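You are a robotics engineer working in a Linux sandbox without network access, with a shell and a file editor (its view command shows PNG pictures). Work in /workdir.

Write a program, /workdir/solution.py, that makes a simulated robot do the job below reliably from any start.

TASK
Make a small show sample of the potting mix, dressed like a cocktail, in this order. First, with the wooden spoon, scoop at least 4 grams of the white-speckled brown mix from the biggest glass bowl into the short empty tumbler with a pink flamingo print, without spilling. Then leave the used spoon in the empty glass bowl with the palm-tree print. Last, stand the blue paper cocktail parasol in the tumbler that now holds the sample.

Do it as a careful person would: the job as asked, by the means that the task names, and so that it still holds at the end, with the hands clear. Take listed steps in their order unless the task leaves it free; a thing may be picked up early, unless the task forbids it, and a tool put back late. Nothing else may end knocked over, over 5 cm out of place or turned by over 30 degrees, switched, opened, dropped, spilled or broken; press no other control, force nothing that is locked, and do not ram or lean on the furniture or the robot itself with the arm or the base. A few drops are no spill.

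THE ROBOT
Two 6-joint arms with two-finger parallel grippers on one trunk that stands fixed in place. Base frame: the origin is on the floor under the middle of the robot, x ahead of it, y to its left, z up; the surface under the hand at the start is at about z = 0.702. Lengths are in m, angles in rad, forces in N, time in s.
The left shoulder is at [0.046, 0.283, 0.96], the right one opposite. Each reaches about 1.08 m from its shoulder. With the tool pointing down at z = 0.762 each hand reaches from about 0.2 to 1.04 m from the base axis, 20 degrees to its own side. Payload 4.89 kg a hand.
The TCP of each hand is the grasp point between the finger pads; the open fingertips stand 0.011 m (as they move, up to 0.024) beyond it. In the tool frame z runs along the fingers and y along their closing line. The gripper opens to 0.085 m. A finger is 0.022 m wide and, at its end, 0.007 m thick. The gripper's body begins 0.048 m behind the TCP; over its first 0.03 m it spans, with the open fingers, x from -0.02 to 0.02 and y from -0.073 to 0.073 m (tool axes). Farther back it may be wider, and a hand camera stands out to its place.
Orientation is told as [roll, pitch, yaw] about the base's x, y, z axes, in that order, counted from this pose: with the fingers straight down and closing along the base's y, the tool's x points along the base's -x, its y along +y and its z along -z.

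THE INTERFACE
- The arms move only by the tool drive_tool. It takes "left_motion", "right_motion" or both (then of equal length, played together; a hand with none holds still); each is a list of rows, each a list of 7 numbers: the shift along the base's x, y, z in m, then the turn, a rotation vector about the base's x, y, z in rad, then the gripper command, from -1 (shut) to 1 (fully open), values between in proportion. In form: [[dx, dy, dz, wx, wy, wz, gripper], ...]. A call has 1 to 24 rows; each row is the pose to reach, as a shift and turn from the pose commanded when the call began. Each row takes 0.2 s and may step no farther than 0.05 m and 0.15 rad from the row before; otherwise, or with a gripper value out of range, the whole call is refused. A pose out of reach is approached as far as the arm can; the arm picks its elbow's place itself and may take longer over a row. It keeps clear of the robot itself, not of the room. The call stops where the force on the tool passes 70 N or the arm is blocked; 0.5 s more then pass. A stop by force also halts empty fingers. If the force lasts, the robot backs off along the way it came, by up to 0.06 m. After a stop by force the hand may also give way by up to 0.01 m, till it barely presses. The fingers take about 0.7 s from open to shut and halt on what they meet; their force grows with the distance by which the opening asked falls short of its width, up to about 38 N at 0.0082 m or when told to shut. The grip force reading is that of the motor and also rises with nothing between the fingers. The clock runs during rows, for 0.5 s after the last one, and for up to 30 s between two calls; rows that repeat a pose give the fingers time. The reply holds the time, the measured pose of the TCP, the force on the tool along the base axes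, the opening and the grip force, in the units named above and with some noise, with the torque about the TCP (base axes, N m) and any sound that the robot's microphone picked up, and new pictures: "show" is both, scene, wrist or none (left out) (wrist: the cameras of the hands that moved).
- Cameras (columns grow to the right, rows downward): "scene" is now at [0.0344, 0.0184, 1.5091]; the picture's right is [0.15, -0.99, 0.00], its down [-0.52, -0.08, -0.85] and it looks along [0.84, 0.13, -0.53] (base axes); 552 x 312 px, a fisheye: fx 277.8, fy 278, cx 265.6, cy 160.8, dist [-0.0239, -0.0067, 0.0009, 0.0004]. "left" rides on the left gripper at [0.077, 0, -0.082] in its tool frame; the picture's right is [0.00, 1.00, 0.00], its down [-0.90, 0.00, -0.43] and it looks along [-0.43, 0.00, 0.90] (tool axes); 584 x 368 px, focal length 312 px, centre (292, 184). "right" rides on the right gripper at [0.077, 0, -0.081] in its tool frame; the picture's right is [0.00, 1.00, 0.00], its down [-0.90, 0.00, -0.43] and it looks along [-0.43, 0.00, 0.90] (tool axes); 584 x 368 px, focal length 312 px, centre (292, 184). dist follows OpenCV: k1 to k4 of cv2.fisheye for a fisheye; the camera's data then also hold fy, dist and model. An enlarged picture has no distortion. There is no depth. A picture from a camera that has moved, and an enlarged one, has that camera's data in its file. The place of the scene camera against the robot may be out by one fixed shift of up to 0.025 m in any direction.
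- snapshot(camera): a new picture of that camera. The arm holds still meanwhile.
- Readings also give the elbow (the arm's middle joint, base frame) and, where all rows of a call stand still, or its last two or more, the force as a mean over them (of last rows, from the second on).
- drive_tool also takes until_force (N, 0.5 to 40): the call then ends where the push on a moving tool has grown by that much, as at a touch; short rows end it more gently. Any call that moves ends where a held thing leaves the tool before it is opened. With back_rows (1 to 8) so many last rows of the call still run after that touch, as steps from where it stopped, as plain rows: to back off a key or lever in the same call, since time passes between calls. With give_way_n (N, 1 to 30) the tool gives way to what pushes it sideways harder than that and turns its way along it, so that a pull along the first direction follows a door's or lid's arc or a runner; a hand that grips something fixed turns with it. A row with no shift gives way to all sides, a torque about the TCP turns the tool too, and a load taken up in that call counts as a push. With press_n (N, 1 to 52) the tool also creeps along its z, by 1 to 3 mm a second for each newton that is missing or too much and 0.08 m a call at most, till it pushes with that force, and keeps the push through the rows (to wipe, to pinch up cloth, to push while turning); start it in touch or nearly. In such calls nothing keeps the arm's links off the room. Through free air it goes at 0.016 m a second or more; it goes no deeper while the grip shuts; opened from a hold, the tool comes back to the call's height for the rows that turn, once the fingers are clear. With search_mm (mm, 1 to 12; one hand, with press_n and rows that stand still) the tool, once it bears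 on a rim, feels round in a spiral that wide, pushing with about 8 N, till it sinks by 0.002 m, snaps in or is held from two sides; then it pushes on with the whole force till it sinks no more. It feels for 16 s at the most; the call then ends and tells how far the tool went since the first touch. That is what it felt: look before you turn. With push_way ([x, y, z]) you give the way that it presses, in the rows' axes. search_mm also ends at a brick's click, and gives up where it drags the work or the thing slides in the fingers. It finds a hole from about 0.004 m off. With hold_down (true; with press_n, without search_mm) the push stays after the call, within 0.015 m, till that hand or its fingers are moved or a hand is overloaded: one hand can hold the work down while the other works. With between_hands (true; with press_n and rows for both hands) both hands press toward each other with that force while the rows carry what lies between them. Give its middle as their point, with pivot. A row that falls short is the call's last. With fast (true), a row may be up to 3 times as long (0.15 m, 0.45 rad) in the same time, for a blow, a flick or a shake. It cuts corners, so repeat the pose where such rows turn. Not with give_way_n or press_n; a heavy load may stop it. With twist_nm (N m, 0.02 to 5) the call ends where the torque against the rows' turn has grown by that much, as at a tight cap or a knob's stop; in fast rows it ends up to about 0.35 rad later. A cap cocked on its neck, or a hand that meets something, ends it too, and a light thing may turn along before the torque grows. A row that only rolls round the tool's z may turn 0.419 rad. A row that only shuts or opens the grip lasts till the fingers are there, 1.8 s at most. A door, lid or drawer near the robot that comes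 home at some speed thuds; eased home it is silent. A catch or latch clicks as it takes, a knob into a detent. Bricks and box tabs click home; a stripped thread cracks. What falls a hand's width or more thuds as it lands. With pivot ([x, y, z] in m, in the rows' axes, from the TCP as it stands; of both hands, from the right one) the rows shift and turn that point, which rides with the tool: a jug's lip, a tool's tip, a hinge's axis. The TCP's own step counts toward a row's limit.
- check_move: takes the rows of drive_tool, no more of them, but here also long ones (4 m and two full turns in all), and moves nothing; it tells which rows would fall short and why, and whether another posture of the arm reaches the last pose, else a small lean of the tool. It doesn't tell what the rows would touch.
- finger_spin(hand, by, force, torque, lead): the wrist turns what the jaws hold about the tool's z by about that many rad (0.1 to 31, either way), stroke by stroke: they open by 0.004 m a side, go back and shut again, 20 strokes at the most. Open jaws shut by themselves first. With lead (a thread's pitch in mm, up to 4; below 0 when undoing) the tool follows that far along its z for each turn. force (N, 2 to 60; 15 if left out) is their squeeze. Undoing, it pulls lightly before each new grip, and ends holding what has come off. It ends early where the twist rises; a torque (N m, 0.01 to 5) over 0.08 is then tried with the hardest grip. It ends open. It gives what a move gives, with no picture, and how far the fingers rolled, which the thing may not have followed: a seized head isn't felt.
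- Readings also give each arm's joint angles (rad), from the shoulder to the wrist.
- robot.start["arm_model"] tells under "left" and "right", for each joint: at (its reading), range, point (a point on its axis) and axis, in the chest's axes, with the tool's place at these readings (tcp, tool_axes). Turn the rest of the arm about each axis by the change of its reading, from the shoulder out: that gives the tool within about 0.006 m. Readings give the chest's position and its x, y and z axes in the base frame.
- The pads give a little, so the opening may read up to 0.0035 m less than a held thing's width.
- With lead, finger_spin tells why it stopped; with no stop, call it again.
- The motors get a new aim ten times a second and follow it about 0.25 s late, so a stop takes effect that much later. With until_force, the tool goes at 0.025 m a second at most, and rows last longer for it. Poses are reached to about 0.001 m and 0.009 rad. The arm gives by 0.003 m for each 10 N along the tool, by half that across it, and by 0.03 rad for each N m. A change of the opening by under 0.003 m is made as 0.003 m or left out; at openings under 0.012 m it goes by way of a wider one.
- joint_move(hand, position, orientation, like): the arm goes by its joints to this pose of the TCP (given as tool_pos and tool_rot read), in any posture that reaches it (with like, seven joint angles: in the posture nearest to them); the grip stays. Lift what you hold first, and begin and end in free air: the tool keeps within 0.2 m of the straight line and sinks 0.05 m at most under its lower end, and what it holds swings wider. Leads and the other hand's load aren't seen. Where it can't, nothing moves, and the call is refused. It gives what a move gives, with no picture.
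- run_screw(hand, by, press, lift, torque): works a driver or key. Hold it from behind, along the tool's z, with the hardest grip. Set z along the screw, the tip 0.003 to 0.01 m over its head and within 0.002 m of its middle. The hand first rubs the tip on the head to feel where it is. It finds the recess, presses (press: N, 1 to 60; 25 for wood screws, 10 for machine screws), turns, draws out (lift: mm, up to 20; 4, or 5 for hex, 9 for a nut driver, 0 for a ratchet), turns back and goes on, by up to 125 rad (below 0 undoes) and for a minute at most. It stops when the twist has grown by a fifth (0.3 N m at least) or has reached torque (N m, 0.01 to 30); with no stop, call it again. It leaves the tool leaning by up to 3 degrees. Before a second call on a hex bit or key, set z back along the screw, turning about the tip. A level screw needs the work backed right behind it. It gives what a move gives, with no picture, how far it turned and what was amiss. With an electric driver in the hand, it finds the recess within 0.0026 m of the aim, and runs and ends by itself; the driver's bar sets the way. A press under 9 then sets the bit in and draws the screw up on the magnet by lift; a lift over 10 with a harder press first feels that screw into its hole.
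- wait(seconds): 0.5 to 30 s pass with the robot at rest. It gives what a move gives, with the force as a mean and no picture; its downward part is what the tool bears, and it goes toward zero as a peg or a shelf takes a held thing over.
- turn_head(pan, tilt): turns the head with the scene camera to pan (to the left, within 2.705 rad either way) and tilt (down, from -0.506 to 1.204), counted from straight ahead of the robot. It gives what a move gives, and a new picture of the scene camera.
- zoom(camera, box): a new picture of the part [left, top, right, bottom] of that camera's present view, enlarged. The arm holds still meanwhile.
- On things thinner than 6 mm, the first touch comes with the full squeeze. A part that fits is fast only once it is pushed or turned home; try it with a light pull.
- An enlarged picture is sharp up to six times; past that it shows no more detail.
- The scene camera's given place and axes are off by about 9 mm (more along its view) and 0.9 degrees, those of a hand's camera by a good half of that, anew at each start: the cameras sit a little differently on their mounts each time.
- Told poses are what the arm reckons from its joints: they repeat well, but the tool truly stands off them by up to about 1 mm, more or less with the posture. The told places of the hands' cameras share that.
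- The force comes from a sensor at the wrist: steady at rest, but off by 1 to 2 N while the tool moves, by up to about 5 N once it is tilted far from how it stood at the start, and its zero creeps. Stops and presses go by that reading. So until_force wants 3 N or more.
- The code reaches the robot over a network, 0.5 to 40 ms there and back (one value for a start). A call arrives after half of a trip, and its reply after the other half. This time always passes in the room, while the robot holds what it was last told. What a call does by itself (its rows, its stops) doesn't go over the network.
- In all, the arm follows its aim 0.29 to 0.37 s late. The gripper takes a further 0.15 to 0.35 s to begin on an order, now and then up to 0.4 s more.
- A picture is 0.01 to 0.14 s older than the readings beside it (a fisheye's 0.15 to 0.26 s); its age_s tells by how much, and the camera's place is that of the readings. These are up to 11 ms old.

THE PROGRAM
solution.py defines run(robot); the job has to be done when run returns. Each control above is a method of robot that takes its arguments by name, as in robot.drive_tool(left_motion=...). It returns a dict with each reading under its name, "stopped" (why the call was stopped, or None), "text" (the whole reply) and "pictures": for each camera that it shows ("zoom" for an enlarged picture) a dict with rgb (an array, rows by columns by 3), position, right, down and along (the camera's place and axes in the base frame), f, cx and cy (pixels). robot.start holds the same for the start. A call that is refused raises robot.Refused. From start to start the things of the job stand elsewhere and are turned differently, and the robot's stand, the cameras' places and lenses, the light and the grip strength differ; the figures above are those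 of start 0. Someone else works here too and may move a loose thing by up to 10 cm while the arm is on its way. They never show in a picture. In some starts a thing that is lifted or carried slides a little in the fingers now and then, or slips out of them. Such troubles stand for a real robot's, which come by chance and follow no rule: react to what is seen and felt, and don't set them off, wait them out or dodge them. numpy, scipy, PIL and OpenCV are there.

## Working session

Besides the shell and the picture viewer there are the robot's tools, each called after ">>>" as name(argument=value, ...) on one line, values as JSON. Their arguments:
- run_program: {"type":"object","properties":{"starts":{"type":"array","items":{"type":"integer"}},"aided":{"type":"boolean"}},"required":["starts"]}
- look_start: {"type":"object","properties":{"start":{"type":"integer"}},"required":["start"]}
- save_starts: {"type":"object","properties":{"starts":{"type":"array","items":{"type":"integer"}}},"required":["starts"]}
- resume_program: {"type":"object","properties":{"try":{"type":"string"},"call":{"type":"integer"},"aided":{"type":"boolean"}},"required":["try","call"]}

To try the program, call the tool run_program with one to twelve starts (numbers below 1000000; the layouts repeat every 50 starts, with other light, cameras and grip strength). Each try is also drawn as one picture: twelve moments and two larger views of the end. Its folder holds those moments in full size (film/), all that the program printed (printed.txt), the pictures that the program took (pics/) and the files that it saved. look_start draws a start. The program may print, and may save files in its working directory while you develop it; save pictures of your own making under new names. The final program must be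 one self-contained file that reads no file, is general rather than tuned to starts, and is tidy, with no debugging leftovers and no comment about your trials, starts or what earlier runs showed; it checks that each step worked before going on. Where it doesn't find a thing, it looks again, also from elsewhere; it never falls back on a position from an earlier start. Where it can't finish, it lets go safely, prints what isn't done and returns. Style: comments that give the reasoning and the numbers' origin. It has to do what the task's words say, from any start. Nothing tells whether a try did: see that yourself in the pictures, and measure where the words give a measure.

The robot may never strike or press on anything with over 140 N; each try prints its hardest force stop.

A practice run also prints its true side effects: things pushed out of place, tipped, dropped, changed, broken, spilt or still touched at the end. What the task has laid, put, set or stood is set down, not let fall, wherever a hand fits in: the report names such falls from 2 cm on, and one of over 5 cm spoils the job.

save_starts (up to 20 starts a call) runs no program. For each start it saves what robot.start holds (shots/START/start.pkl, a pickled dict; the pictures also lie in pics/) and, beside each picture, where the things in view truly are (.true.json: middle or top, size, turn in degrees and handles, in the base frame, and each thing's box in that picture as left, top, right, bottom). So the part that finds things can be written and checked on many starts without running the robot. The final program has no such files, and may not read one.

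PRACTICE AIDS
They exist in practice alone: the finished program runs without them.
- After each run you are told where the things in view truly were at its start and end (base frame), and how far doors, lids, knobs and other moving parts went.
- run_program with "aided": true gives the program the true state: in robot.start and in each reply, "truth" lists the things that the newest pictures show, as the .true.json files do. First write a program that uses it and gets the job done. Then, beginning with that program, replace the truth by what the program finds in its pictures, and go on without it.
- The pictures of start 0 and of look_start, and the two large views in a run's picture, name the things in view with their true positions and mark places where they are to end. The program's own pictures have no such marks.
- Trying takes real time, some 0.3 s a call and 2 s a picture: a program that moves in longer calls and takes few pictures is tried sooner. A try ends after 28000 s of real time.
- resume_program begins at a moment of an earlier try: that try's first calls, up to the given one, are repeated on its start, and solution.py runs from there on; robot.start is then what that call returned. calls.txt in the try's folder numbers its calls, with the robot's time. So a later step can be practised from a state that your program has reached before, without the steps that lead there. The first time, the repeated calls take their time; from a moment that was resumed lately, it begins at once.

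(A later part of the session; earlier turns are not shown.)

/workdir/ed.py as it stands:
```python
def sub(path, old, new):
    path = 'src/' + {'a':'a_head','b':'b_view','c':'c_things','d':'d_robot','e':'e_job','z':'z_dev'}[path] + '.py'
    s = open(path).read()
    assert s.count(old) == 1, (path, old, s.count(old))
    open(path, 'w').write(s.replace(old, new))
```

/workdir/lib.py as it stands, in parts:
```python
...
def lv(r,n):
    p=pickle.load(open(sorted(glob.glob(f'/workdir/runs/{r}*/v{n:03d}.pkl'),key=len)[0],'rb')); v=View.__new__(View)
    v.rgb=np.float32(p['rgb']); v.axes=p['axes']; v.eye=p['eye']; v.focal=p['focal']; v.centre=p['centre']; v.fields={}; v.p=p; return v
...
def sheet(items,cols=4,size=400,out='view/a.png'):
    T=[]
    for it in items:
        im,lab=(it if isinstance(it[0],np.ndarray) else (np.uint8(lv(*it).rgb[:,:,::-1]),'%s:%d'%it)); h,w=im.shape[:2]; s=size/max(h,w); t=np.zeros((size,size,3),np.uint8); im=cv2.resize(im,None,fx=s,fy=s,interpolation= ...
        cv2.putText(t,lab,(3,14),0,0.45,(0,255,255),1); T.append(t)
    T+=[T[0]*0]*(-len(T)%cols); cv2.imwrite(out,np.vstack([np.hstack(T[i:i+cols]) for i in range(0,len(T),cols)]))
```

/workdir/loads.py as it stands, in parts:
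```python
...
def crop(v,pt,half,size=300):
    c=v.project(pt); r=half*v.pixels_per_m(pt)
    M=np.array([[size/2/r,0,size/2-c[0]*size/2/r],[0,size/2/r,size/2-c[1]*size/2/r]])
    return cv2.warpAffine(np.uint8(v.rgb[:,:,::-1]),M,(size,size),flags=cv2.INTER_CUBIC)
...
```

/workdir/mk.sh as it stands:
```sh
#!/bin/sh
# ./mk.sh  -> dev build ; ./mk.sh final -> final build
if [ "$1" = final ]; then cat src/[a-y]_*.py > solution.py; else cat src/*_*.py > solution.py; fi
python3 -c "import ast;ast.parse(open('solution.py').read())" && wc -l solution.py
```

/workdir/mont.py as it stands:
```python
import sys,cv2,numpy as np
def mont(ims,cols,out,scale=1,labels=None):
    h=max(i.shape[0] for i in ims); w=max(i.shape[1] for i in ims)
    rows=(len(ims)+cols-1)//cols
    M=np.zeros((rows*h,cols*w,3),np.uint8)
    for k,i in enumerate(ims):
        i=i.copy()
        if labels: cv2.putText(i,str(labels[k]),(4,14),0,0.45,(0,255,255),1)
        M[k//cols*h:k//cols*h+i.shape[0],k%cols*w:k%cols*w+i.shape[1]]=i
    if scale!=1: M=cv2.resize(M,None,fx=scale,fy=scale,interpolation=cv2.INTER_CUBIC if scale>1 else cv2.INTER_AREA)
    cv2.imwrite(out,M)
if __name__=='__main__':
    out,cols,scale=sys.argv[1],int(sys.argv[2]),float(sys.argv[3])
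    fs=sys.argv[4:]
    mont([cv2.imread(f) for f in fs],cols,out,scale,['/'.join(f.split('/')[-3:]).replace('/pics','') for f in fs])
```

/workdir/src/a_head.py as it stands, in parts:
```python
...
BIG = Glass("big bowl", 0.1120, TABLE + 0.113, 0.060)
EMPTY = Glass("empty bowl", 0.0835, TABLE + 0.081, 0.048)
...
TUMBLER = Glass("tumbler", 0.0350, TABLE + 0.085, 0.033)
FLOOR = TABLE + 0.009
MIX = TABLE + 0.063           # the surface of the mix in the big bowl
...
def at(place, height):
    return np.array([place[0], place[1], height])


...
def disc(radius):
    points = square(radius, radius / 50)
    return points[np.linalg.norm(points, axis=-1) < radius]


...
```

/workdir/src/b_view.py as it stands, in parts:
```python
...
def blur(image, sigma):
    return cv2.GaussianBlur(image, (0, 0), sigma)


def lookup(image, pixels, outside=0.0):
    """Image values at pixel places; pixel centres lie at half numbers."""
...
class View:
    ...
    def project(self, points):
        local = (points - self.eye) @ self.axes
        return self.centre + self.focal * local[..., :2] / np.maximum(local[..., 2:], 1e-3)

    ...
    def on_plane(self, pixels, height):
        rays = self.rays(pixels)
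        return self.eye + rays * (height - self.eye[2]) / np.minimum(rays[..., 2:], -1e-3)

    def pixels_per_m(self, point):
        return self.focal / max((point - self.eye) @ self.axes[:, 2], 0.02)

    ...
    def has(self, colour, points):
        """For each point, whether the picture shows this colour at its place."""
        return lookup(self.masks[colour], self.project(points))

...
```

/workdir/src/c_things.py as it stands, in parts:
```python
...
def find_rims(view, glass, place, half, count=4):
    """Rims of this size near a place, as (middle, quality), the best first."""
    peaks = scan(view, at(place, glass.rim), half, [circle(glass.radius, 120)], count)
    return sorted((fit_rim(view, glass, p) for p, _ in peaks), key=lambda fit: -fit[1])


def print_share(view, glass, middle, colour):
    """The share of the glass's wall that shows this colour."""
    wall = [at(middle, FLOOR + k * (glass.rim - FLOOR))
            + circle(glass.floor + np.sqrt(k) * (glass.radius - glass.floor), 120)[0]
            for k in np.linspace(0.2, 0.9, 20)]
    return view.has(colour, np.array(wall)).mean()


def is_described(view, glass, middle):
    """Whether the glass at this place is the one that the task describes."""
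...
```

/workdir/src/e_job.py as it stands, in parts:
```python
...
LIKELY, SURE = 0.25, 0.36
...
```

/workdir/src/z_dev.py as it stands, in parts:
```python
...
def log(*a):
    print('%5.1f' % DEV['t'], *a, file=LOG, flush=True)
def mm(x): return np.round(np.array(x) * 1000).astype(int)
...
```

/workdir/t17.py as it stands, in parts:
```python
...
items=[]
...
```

```bash
cd /workdir && head -12 runs/072_start169/log.txt | cut -c1-220; cat loads.py lib.py | head -70
```

```text
  8.3 mount left [ 2 -2  8] 0.0
 15.2 mount right [1 1 2] -0.1
 28.1 head True [ 1 -9  9] ('empty bowl', [624, -176], array([-1, -1])) ('tumbler', [928, -261], array([ 620, -203])) ('big bowl', [849, -107], array([-1, -1]))
 35.9   track 8 empty bowl 0.0 q 0.54 [-1 -1]
 35.9 spoon 8 [498 -17 708] [88.2  0. ] q 0.55 err c [1, -1, 0] h [1, 0, 0]
 44.7   track 10 empty bowl 0.0 q 0.63 [-1 -1]
 44.7   still 10 True
 45.9   track 11 empty bowl 0.0 q 0.63 [-1 -1]
 45.9   still 11 True
 47.1   track 12 empty bowl 0.0 q 0.61 [-1 -1]
 47.1   still 12 True
 48.3   track 13 empty bowl 0.0 q 0.61 [-1 -1]
exec(open('lib.py').read())
import re,sys
def crop(v,pt,half,size=300):
    c=v.project(pt); r=half*v.pixels_per_m(pt)
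    M=np.array([[size/2/r,0,size/2-c[0]*size/2/r],[0,size/2/r,size/2-c[1]*size/2/r]])
    return cv2.warpAffine(np.uint8(v.rgb[:,:,::-1]),M,(size,size),flags=cv2.INTER_CUBIC)
if __name__=='__main__':
  items=[]
  for f in sorted(glob.glob('runs/%s_*/log.txt'%sys.argv[1])):
    r=f.split('/')[1]
    for n in [int(m) for m in re.findall(r'scooped (\d+)',open(f).read())][:int(sys.argv[2])]:
        for k in (0,2):
            v=lv(r,n+k); sp=compose(v.p['right'],inverse(v.p['hold']))
            items.append((crop(v,spoon_point(sp,0.035),0.065),f'{r[4:]} {n+k}'))
  sheet(items,cols=4,size=300)
import glob,pickle,time,sys
exec(''.join(open(f).read() for f in sorted(glob.glob('/workdir/src/[a-y]_*.py'))))
from mont import mont
def ld(r,n): return pickle.load(open(f'/workdir/runs/{r}/{n}.pkl','rb'))
def tru(p,name):
    ts=[t for t in (p.get('truth') or []) if t['name']==name]
    return min(ts,key=lambda t:t['centre'][0]) if ts else None
TN,MN,BN,SN,PN='flamingo tumbler','medium palm-print bowl','big palm-print bowl','wooden spoon','paper cocktail parasol'
def hview(p,err,hand=None):
    if hand is None: ax=np.array([p[k] for k in('right','down','along')]).T
    else: ax=axes_of(hpose(p,hand))@CAMERA_AXES
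    return View(p,ax@axes_of(err)@ax.T,ax@err[:3])
def hpose(p,h): return np.r_[p['last'][h+'_tool_pos'],p['last'][h+'_tool_rot'][::-1]]
def tspoon(t):
    c,h=np.array(t['centre']),np.array(t['handles'][0]); return c,h
def draw(v,P,im=None,col=(0,255,0),s=1):
    im=cv2.resize(np.uint8(v.rgb[:,:,::-1]),None,fx=s,fy=s,interpolation=cv2.INTER_CUBIC) if im is None else im
    for u in v.project(np.asarray(P).reshape(-1,3))*s:
        if np.abs(u).max()<5000: cv2.circle(im,(int(u[0]),int(u[1])),1,col,-1)
    return im
def wrap(a): return (a+np.pi)%(2*np.pi)-np.pi
np.set_printoptions(suppress=True,linewidth=200,precision=3)
def lv(r,n):
    p=pickle.load(open(sorted(glob.glob(f'/workdir/runs/{r}*/v{n:03d}.pkl'),key=len)[0],'rb')); v=View.__new__(View)
    v.rgb=np.float32(p['rgb']); v.axes=p['axes']; v.eye=p['eye']; v.focal=p['focal']; v.centre=p['centre']; v.fields={}; v.p=p; return v
mm=lambda x:np.round(np.array(x)*1000,1)
def sheet(items,cols=4,size=400,out='view/a.png'):
    T=[]
    for it in items:
        im,lab=(it if isinstance(it[0],np.ndarray) else (np.uint8(lv(*it).rgb[:,:,::-1]),'%s:%d'%it)); h,w=im.shape[:2]; s=size/max(h,w); t=np.zeros((size,size,3),np.uint8); im=cv2.resize(im,None,fx=s,fy=s,interpolation=cv2.INTER_AREA); t[:im.shape[0],:im.shape[1]]=im[:size,:size]
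        cv2.putText(t,lab,(3,14),0,0.45,(0,255,255),1); T.append(t)
    T+=[T[0]*0]*(-len(T)%cols); cv2.imwrite(out,np.vstack([np.hstack(T[i:i+cols]) for i in range(0,len(T),cols)]))
```

```bash
cd /workdir && cat > t30.py <<'E'
exec(open('loads.py').read().split("if __name__")[0])
r='072_start169'
for n,spot in ((1,(0.45,-0.05)),(2,(0.8,-0.02))):
    v=lv(r,n)
    for place,q in find_rims(v,TUMBLER,spot,0.3):
        e=v.has("wood", at(place, FLOOR + 0.04) + disc(TUMBLER.floor)).mean()
        print(n,mm(place),'q %.2f'%q,'wood %.2f'%e,'pink %.3f'%print_share(v,TUMBLER,place,'pink'))
sheet([(r,n) for n in (1,2,3,4,5,6)],cols=3,size=520)
E
python3 t30.py
```

```text
1 [300.8 -53.1 787. ] q 0.69 wood 0.61 pink 0.014
1 [459.5 181.4 787. ] q 0.33 wood 0.87 pink 0.000
1 [610.6   9.3 787. ] q 0.28 wood 0.52 pink 0.000
1 [ 620.4 -325.9  787. ] q 0.26 wood 0.92 pink 0.000
2 [ 912.9 -258.5  787. ] q 0.44 wood 0.30 pink 0.030
2 [920.3  59.7 787. ] q 0.34 wood 0.78 pink 0.000
2 [955.5 130.5 787. ] q 0.25 wood 0.03 pink 0.076
2 [924.4 126.5 787. ] q 0.22 wood 0.18 pink 0.089
```

View /workdir/view/a.png

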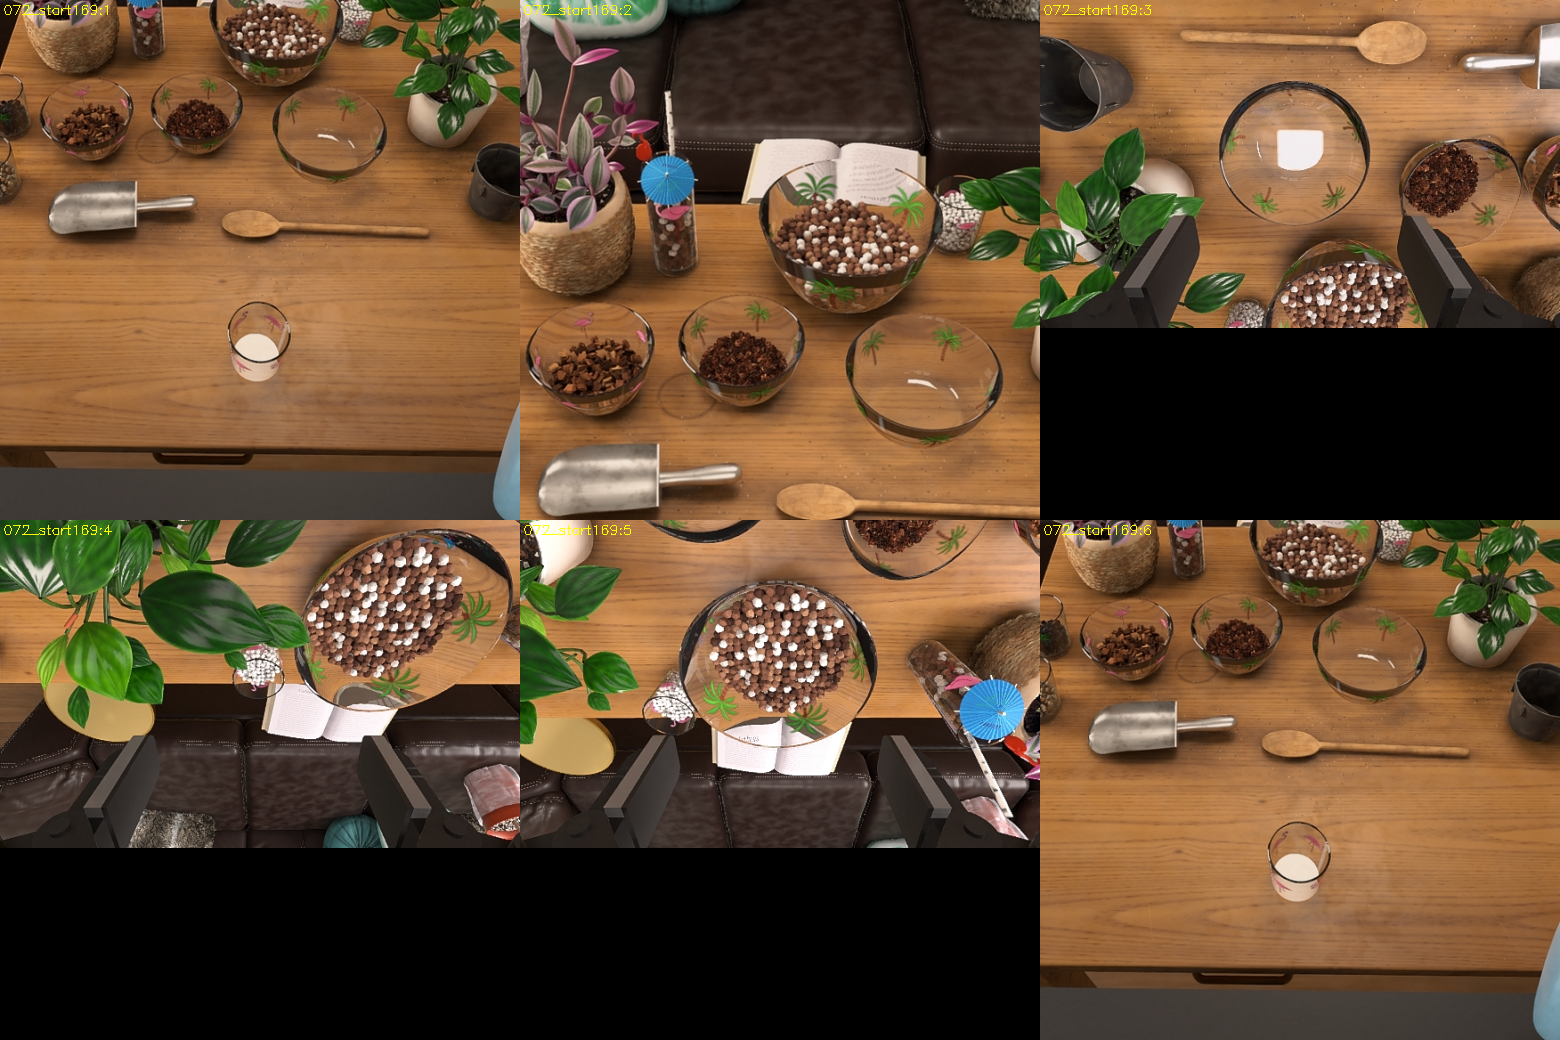

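```bash
cd /workdir && cat > t30.py <<'E'
exec(open('loads.py').read().split("if __name__")[0])
import os
seen={}
for f in sorted(glob.glob('runs/*/log.txt')):
    r=f.split('/')[1]
    if int(r[:3])<40 or not os.path.exists(f'runs/{r}/v003.pkl'): continue
    p=pickle.load(open(f'runs/{r}/v001.pkl','rb'))
    if p['cam']!='head' or 'survey' not in p['stack']: continue
    seen[int(r.split('start')[1])]=r
print(len(seen))
out=[]
for s,r in sorted(seen.items()):
    for n,spot in ((1,(0.45,-0.05)),(2,(0.8,-0.02))):
        v=lv(r,n)
        if v.p['cam']!='head': continue
        for g in (TUMBLER,EMPTY,BIG):
          for place,q in find_rims(v,g,spot,0.3):
            if q<LIKELY: continue
            if g is BIG:
                mix = at(place, MIX) + disc(0.07); a,b=v.has("brown", mix).mean(),v.has("white", mix).mean()
            else:
                a=v.has("wood", at(place, FLOOR + 0.04) + disc(g.floor)).mean(); b=print_share(v,g,place,'pink' if g is TUMBLER else 'green')
            out.append((s,r,n,g.name,place,q,a,b))
pickle.dump(out,open('t30.pkl','wb'))
E
time python3 t30.py; python3 - <<'E'
import pickle,numpy as np
np.set_printoptions(suppress=True,linewidth=200,precision=3)
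O=pickle.load(open('/workdir/t30.pkl','rb'))
for name in ('tumbler','empty bowl','big bowl'):
    X=[o for o in O if o[3]==name]
    def true(o):
        x,y=o[4][:2]
        if name=='tumbler': return o[5]>0.45 and x<0.53 and abs(y)<0.15 and o[2]==1
        if name=='empty bowl': return o[5]>0.4 and 0.55<x<0.8 and -0.3<y<0
        return o[5]>0.3 and x>0.78 and -0.2<y<0.1
    T=np.array([o[5:] for o in X if true(o)]); F=[o for o in X if not true(o)]
    print(name,len(T),'q',np.sort(T[:,0])[:5],'\n a',np.sort(T[:,1])[:8],'\n b',np.sort(T[:,2])[:8],np.median(T[:,2]))
    F=[o for o in F if o[6]>0.15 and o[7]>0.003]
    print(' false',len(F))
    for o in sorted(F,key=lambda o:-min(o[6]/0.25,o[7]/0.015))[:14]: print('  ',o[0],o[2],o[4][:2],np.array(o[5:]))
E
```

```text
42
tumbler 42 q [0.571 0.59  0.594 0.599 0.602] 
 a [0.408 0.456 0.461 0.465 0.484 0.49  0.497 0.5  ] 
 b [0.014 0.021 0.022 0.025 0.028 0.03  0.031 0.033] 0.04058573395013809
 false 19
   21 2 [0.902 0.106] [0.296 0.779 0.036]
   65 2 [0.98  0.048] [0.309 0.861 0.026]
   11 2 [0.942 0.082] [0.324 0.787 0.023]
   169 2 [ 0.913 -0.258] [0.443 0.303 0.03 ]
   13 2 [0.899 0.053] [0.253 0.763 0.016]
   7 2 [1.003 0.034] [0.266 0.86  0.015]
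   101 2 [0.938 0.223] [0.279 0.179 0.101]
   170 1 [ 0.544 -0.065] [0.299 0.995 0.01 ]
   153 2 [0.916 0.063] [0.283 0.774 0.01 ]
   58 2 [0.984 0.135] [0.274 0.151 0.119]
   103 2 [0.967 0.049] [0.345 0.84  0.008]
   21 1 [ 0.528 -0.35 ] [0.459 0.16  0.008]
   14 2 [0.966 0.049] [0.336 0.897 0.007]
   113 2 [0.92  0.071] [0.306 0.749 0.006]
empty bowl 81 q [0.405 0.417 0.438 0.476 0.487] 
 a [0.958 0.958 0.959 0.96  0.961 0.961 0.962 0.962] 
 b [0.053 0.057 0.062 0.068 0.071 0.075 0.075 0.076] 0.1066475436091423
 false 75
   21 1 [ 0.604 -0.125] [0.392 0.975 0.071]
   21 2 [ 0.603 -0.123] [0.371 0.97  0.071]
   18 2 [ 0.658 -0.161] [0.378 0.969 0.103]
   101 1 [ 0.667 -0.271] [0.286 0.588 0.232]
   54 1 [ 0.712 -0.324] [0.276 0.414 0.225]
   21 2 [ 0.842 -0.242] [0.262 0.345 0.354]
   177 1 [0.769 0.073] [0.251 0.337 0.049]
   173 1 [0.707 0.097] [0.256 0.31  0.024]
   62 1 [0.707 0.134] [0.255 0.298 0.041]
   102 1 [0.725 0.049] [0.256 0.294 0.026]
   29 2 [ 0.867 -0.021] [0.25  0.282 0.146]
   56 1 [0.75  0.125] [0.259 0.279 0.023]
   101 2 [0.661 0.125] [0.257 0.276 0.026]
   162 1 [0.687 0.122] [0.256 0.274 0.027]
big bowl 40 q [0.301 0.314 0.317 0.322 0.327] 
 a [0.613 0.627 0.628 0.63  0.63  0.641 0.641 0.647] 
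 b [0.146 0.15  0.153 0.158 0.161 0.164 0.165 0.165] 0.18214211612939835
 false 5
   54 2 [ 0.886 -0.069] [0.261 0.681 0.177]
   18 2 [ 0.87  -0.096] [0.28  0.642 0.187]
   56 2 [ 0.988 -0.01 ] [0.271 0.612 0.276]
   18 2 [ 0.856 -0.082] [0.267 0.558 0.176]
   54 2 [ 0.864 -0.071] [0.278 0.542 0.162]
real	0m14.734s
user	0m13.962s
sys	0m1.112s
```

```bash
cd /workdir && cat > t31.py <<'E'
exec(open('loads.py').read().split("if __name__")[0])
O=pickle.load(open('t30.pkl','rb')); seen={o[0]:o[1] for o in O}
def feats(v,place,g=TUMBLER):
    P=at(place, FLOOR + 0.04) + disc(g.floor)
    L=np.log(blur(v.rgb,0.7)[...,1]+8); s=0.003*v.pixels_per_m(place)
    tex=np.abs(L-blur(L,s))
    t=lookup(tex,v.project(P))
    return [v.has('wood',P).mean(), print_share(v,g,place,'pink'), (t<0.04).mean()]
A=[];B=[];C=[];D=[];items=[]
for s,r in sorted(seen.items()):
    v=lv(r,1); place,q=find_rims(v,TUMBLER,(0.38,0),0.15)[0]; A.append([q,*feats(v,place)])
    v=lv(r,2); e=find_rims(v,EMPTY,(0.68,-0.12),0.12)[0][0]; place,q=find_rims(v,TUMBLER,e+(0.304,-0.085,0),0.02)[0]; B.append([q,*feats(v,place)])
    for n in (3,4,5,6):
        v=lv(r,n)
        if v.p['cam']!='right' or 'survey' not in v.p['stack']: continue
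        c=v.on_plane(v.centre,TUMBLER.rim)
        if c[0]<0.55:
            place,q=find_rims(v,TUMBLER,c,0.12)[0]; C.append([q,*feats(v,place)]); items.append((crop(v,place,0.05,150),'%d %.2f %.3f'%(s,*C[-1][1:3])))
        elif c[0]>0.8:
            pk=find_rims(v,TUMBLER,e+(0.304,-0.085,0),0.04)
            if pk: place,q=pk[0]; D.append([q,*feats(v,place)])
for n,X in zip('head-true head-far hand-true hand-far'.split(),(A,B,C,D)):
    print(n,len(X)); print(np.percentile(X,[0,5,50,95,100],axis=0).T)
sheet(items,cols=10,size=150)
E
python3 t31.py
```

```text
head-true 42
[[0.571 0.594 0.668 0.709 0.721]
 [0.408 0.461 0.813 0.915 0.943]
 [0.014 0.022 0.041 0.066 0.082]
 [0.379 0.41  0.519 0.632 0.642]]
head-far 42
[[0.32  0.325 0.424 0.488 0.51 ]
 [0.011 0.012 0.046 0.136 0.303]
 [0.027 0.03  0.041 0.075 0.079]
 [0.036 0.039 0.065 0.102 0.118]]
hand-true 41
[[0.504 0.525 0.616 0.659 0.681]
 [0.879 0.936 0.963 0.974 0.981]
 [0.    0.    0.    0.009 0.011]
 [0.677 0.753 0.846 0.917 0.962]]
hand-far 43
[[0.229 0.346 0.491 0.58  0.605]
 [0.01  0.023 0.159 0.543 0.605]
 [0.    0.    0.059 0.075 0.093]
 [0.044 0.064 0.125 0.653 0.78 ]]
```

View /workdir/view/a.png

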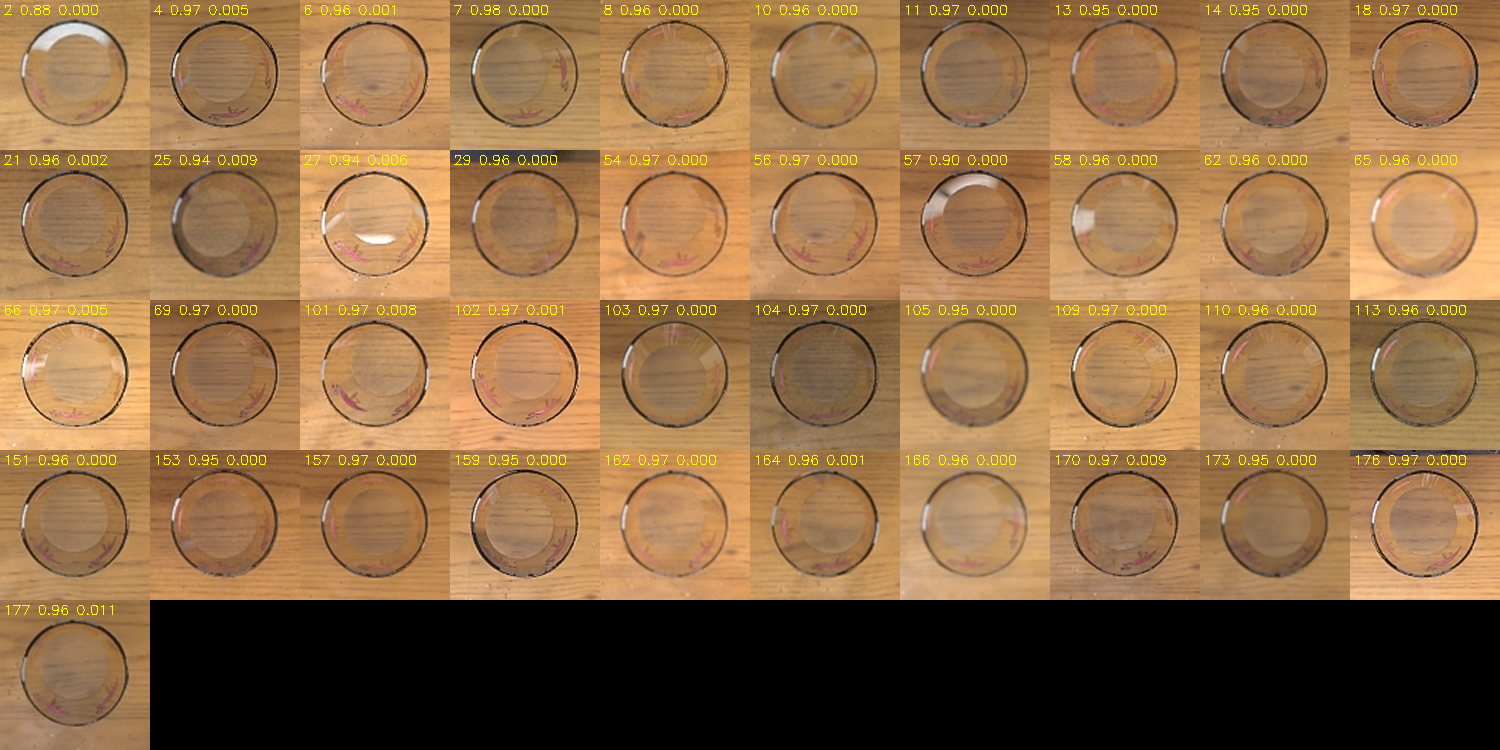

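```bash
cd /workdir && python3 - <<'E'
from ed import sub
sub('b', """                     white=(abs(rg) < 0.15) & (abs(gb) < 0.15) & (g > np.median(g) + 0.2))""",
"""                     white=(abs(rg) < 0.15) & (abs(gb) < 0.15) & (g > np.median(g) + 0.2),
                     plain=abs(g - blur(g, 2.5)) < 0.04)""")
sub('c', """    # The table shows through an empty one; half way up, since its floor may glare.
    empty = view.has("wood", at(middle, FLOOR + 0.04) + disc(glass.floor)).mean() > 0.25
    return empty and print_share(view, glass, middle, "green" if glass is EMPTY else "pink") > 0.015""",
"""    # The table shows through an empty one, half way up even if its floor glares. There,
    # 0.4 or more is plain wood, against 0.1 in one full of grains. A print takes up
    # about 0.04 of the wall, and a third of that where glare pales it.
    inside = at(middle, FLOOR + 0.04) + disc(glass.floor)
    empty = min(view.has("wood", inside).mean(), view.has("plain", inside).mean()) > 0.23
    return empty and print_share(view, glass, middle, "green" if glass is EMPTY else "pink") > 0.005""")
E
cat > t32.py <<'E'
exec(open('loads.py').read().split("if __name__")[0])
O=pickle.load(open('t30.pkl','rb'))
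import functools
L=functools.lru_cache(4)(lv)
R={}
for s,r,n,name,place,q,a,b in O:
    g={x.name:x for x in (TUMBLER,EMPTY,BIG)}[name]
    if g is BIG: continue
    v=L(r,n); pl=v.has('plain',at(place, FLOOR + 0.04) + disc(g.floor)).mean()
    x,y=place[:2]
    k='true' if (g is TUMBLER and q>0.45 and x<0.53 and abs(y)<0.15 and n==1) or (g is EMPTY and a>0.9 and 0.55<x<0.8 and -0.3<y<0) else 'far' if g is TUMBLER and x>0.88 and y<-0.13 else 'other'
    R.setdefault((name,k),[]).append([q,a,b,pl,is_described(v,g,place)])
    if k=='other' and is_described(v,g,place) and q>0.3: print(s,n,name,place[:2],np.array([q,a,b,pl]))
for k,X in R.items(): X=np.array(X,float); print(k,len(X),'pass',X[:,4].sum(),'plain',np.percentile(X[:,3],[0,5,50,95,100]))
E
python3 t32.py
```

```text
11 2 tumbler [0.942 0.082] [0.324 0.787 0.023 0.64 ]
14 2 tumbler [0.966 0.049] [0.336 0.897 0.007 0.596]
65 2 tumbler [0.98  0.048] [0.309 0.861 0.026 0.604]
101 2 empty bowl [ 0.923 -0.21 ] [0.305 0.241 0.545 0.3  ]
103 2 tumbler [0.967 0.049] [0.345 0.84  0.008 0.626]
113 2 tumbler [0.92  0.071] [0.306 0.749 0.006 0.599]
('tumbler', 'true') 42 pass 42.0 plain [0.423 0.448 0.542 0.646 0.657]
('tumbler', 'other') 215 pass 10.0 plain [0.142 0.2   0.494 0.68  0.819]
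('empty bowl', 'true') 84 pass 84.0 plain [0.698 0.747 0.795 0.829 0.836]
('empty bowl', 'other') 150 pass 13.0 plain [0.121 0.136 0.184 0.478 0.708]
('tumbler', 'far') 33 pass 0.0 plain [0.115 0.129 0.158 0.226 0.261]
```

```bash
cd /workdir && python3 - <<'E'
from ed import sub
sub('c', """    # The table shows through an empty one, half way up even if its floor glares. There,
    # 0.4 or more is plain wood, against 0.1 in one full of grains. A print takes up
    # about 0.04 of the wall, and a third of that where glare pales it.
    inside = at(middle, FLOOR + 0.04) + disc(glass.floor)
    empty = min(view.has("wood", inside).mean(), view.has("plain", inside).mean()) > 0.23
""", """    # The table shows through an empty one, half way up even if its floor glares.
    # Over 0.4 of that looks plain, against about 0.15 in one full of grains.
    inside = at(middle, FLOOR + 0.04) + disc(glass.floor)
    empty = view.has("wood", inside).mean() > 0.25 and view.has("plain", inside).mean() > 0.3
    # A print takes up 0.04 of the wall or more, and a third of that where glare pales it.
""")
E
python3 - <<'E'
import glob,re
n=0
for f in sorted(glob.glob('/workdir/runs/*/log.txt')):
    r=f.split('/')[3]; L=open(f).read().split('\n')
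    if not any('poured' in l for l in L): continue
    if not any('parasol taken' in l or 'take_parasol' in l for l in L): continue
    n+=1
    S=[re.sub(' +',' ',l)[:8]+' '+re.search(r'row \d+',l)[0]+' '+l.split('>')[-1].split()[-1] for l in L if 'stop:' in l and 'held' in l]
    if any('left hand): the held' in l for l in L): print(r,S)
print(n)
E
```

```text
033_start18 ['213.0 st row 10 close_in']
044_start56 ['217.2 st row 10 close_in', '290.2 st row 5 take_parasol']
046_start113 [' 79.9 st row 7 carry_spoon', '184.7 st row 6 carry_spoon', '396.0 st row 12 close_in', '501.6 st row 16 close_in']
071_start21 ['230.4 st row 13 close_in', '296.9 st row 8 take_parasol', '319.6 st row 6 take_parasol']
072_start151 ['266.8 st row 10 take_parasol']
66
```

```bash
cd /workdir && ./mk.sh
```

```text
1523 solution.py
```

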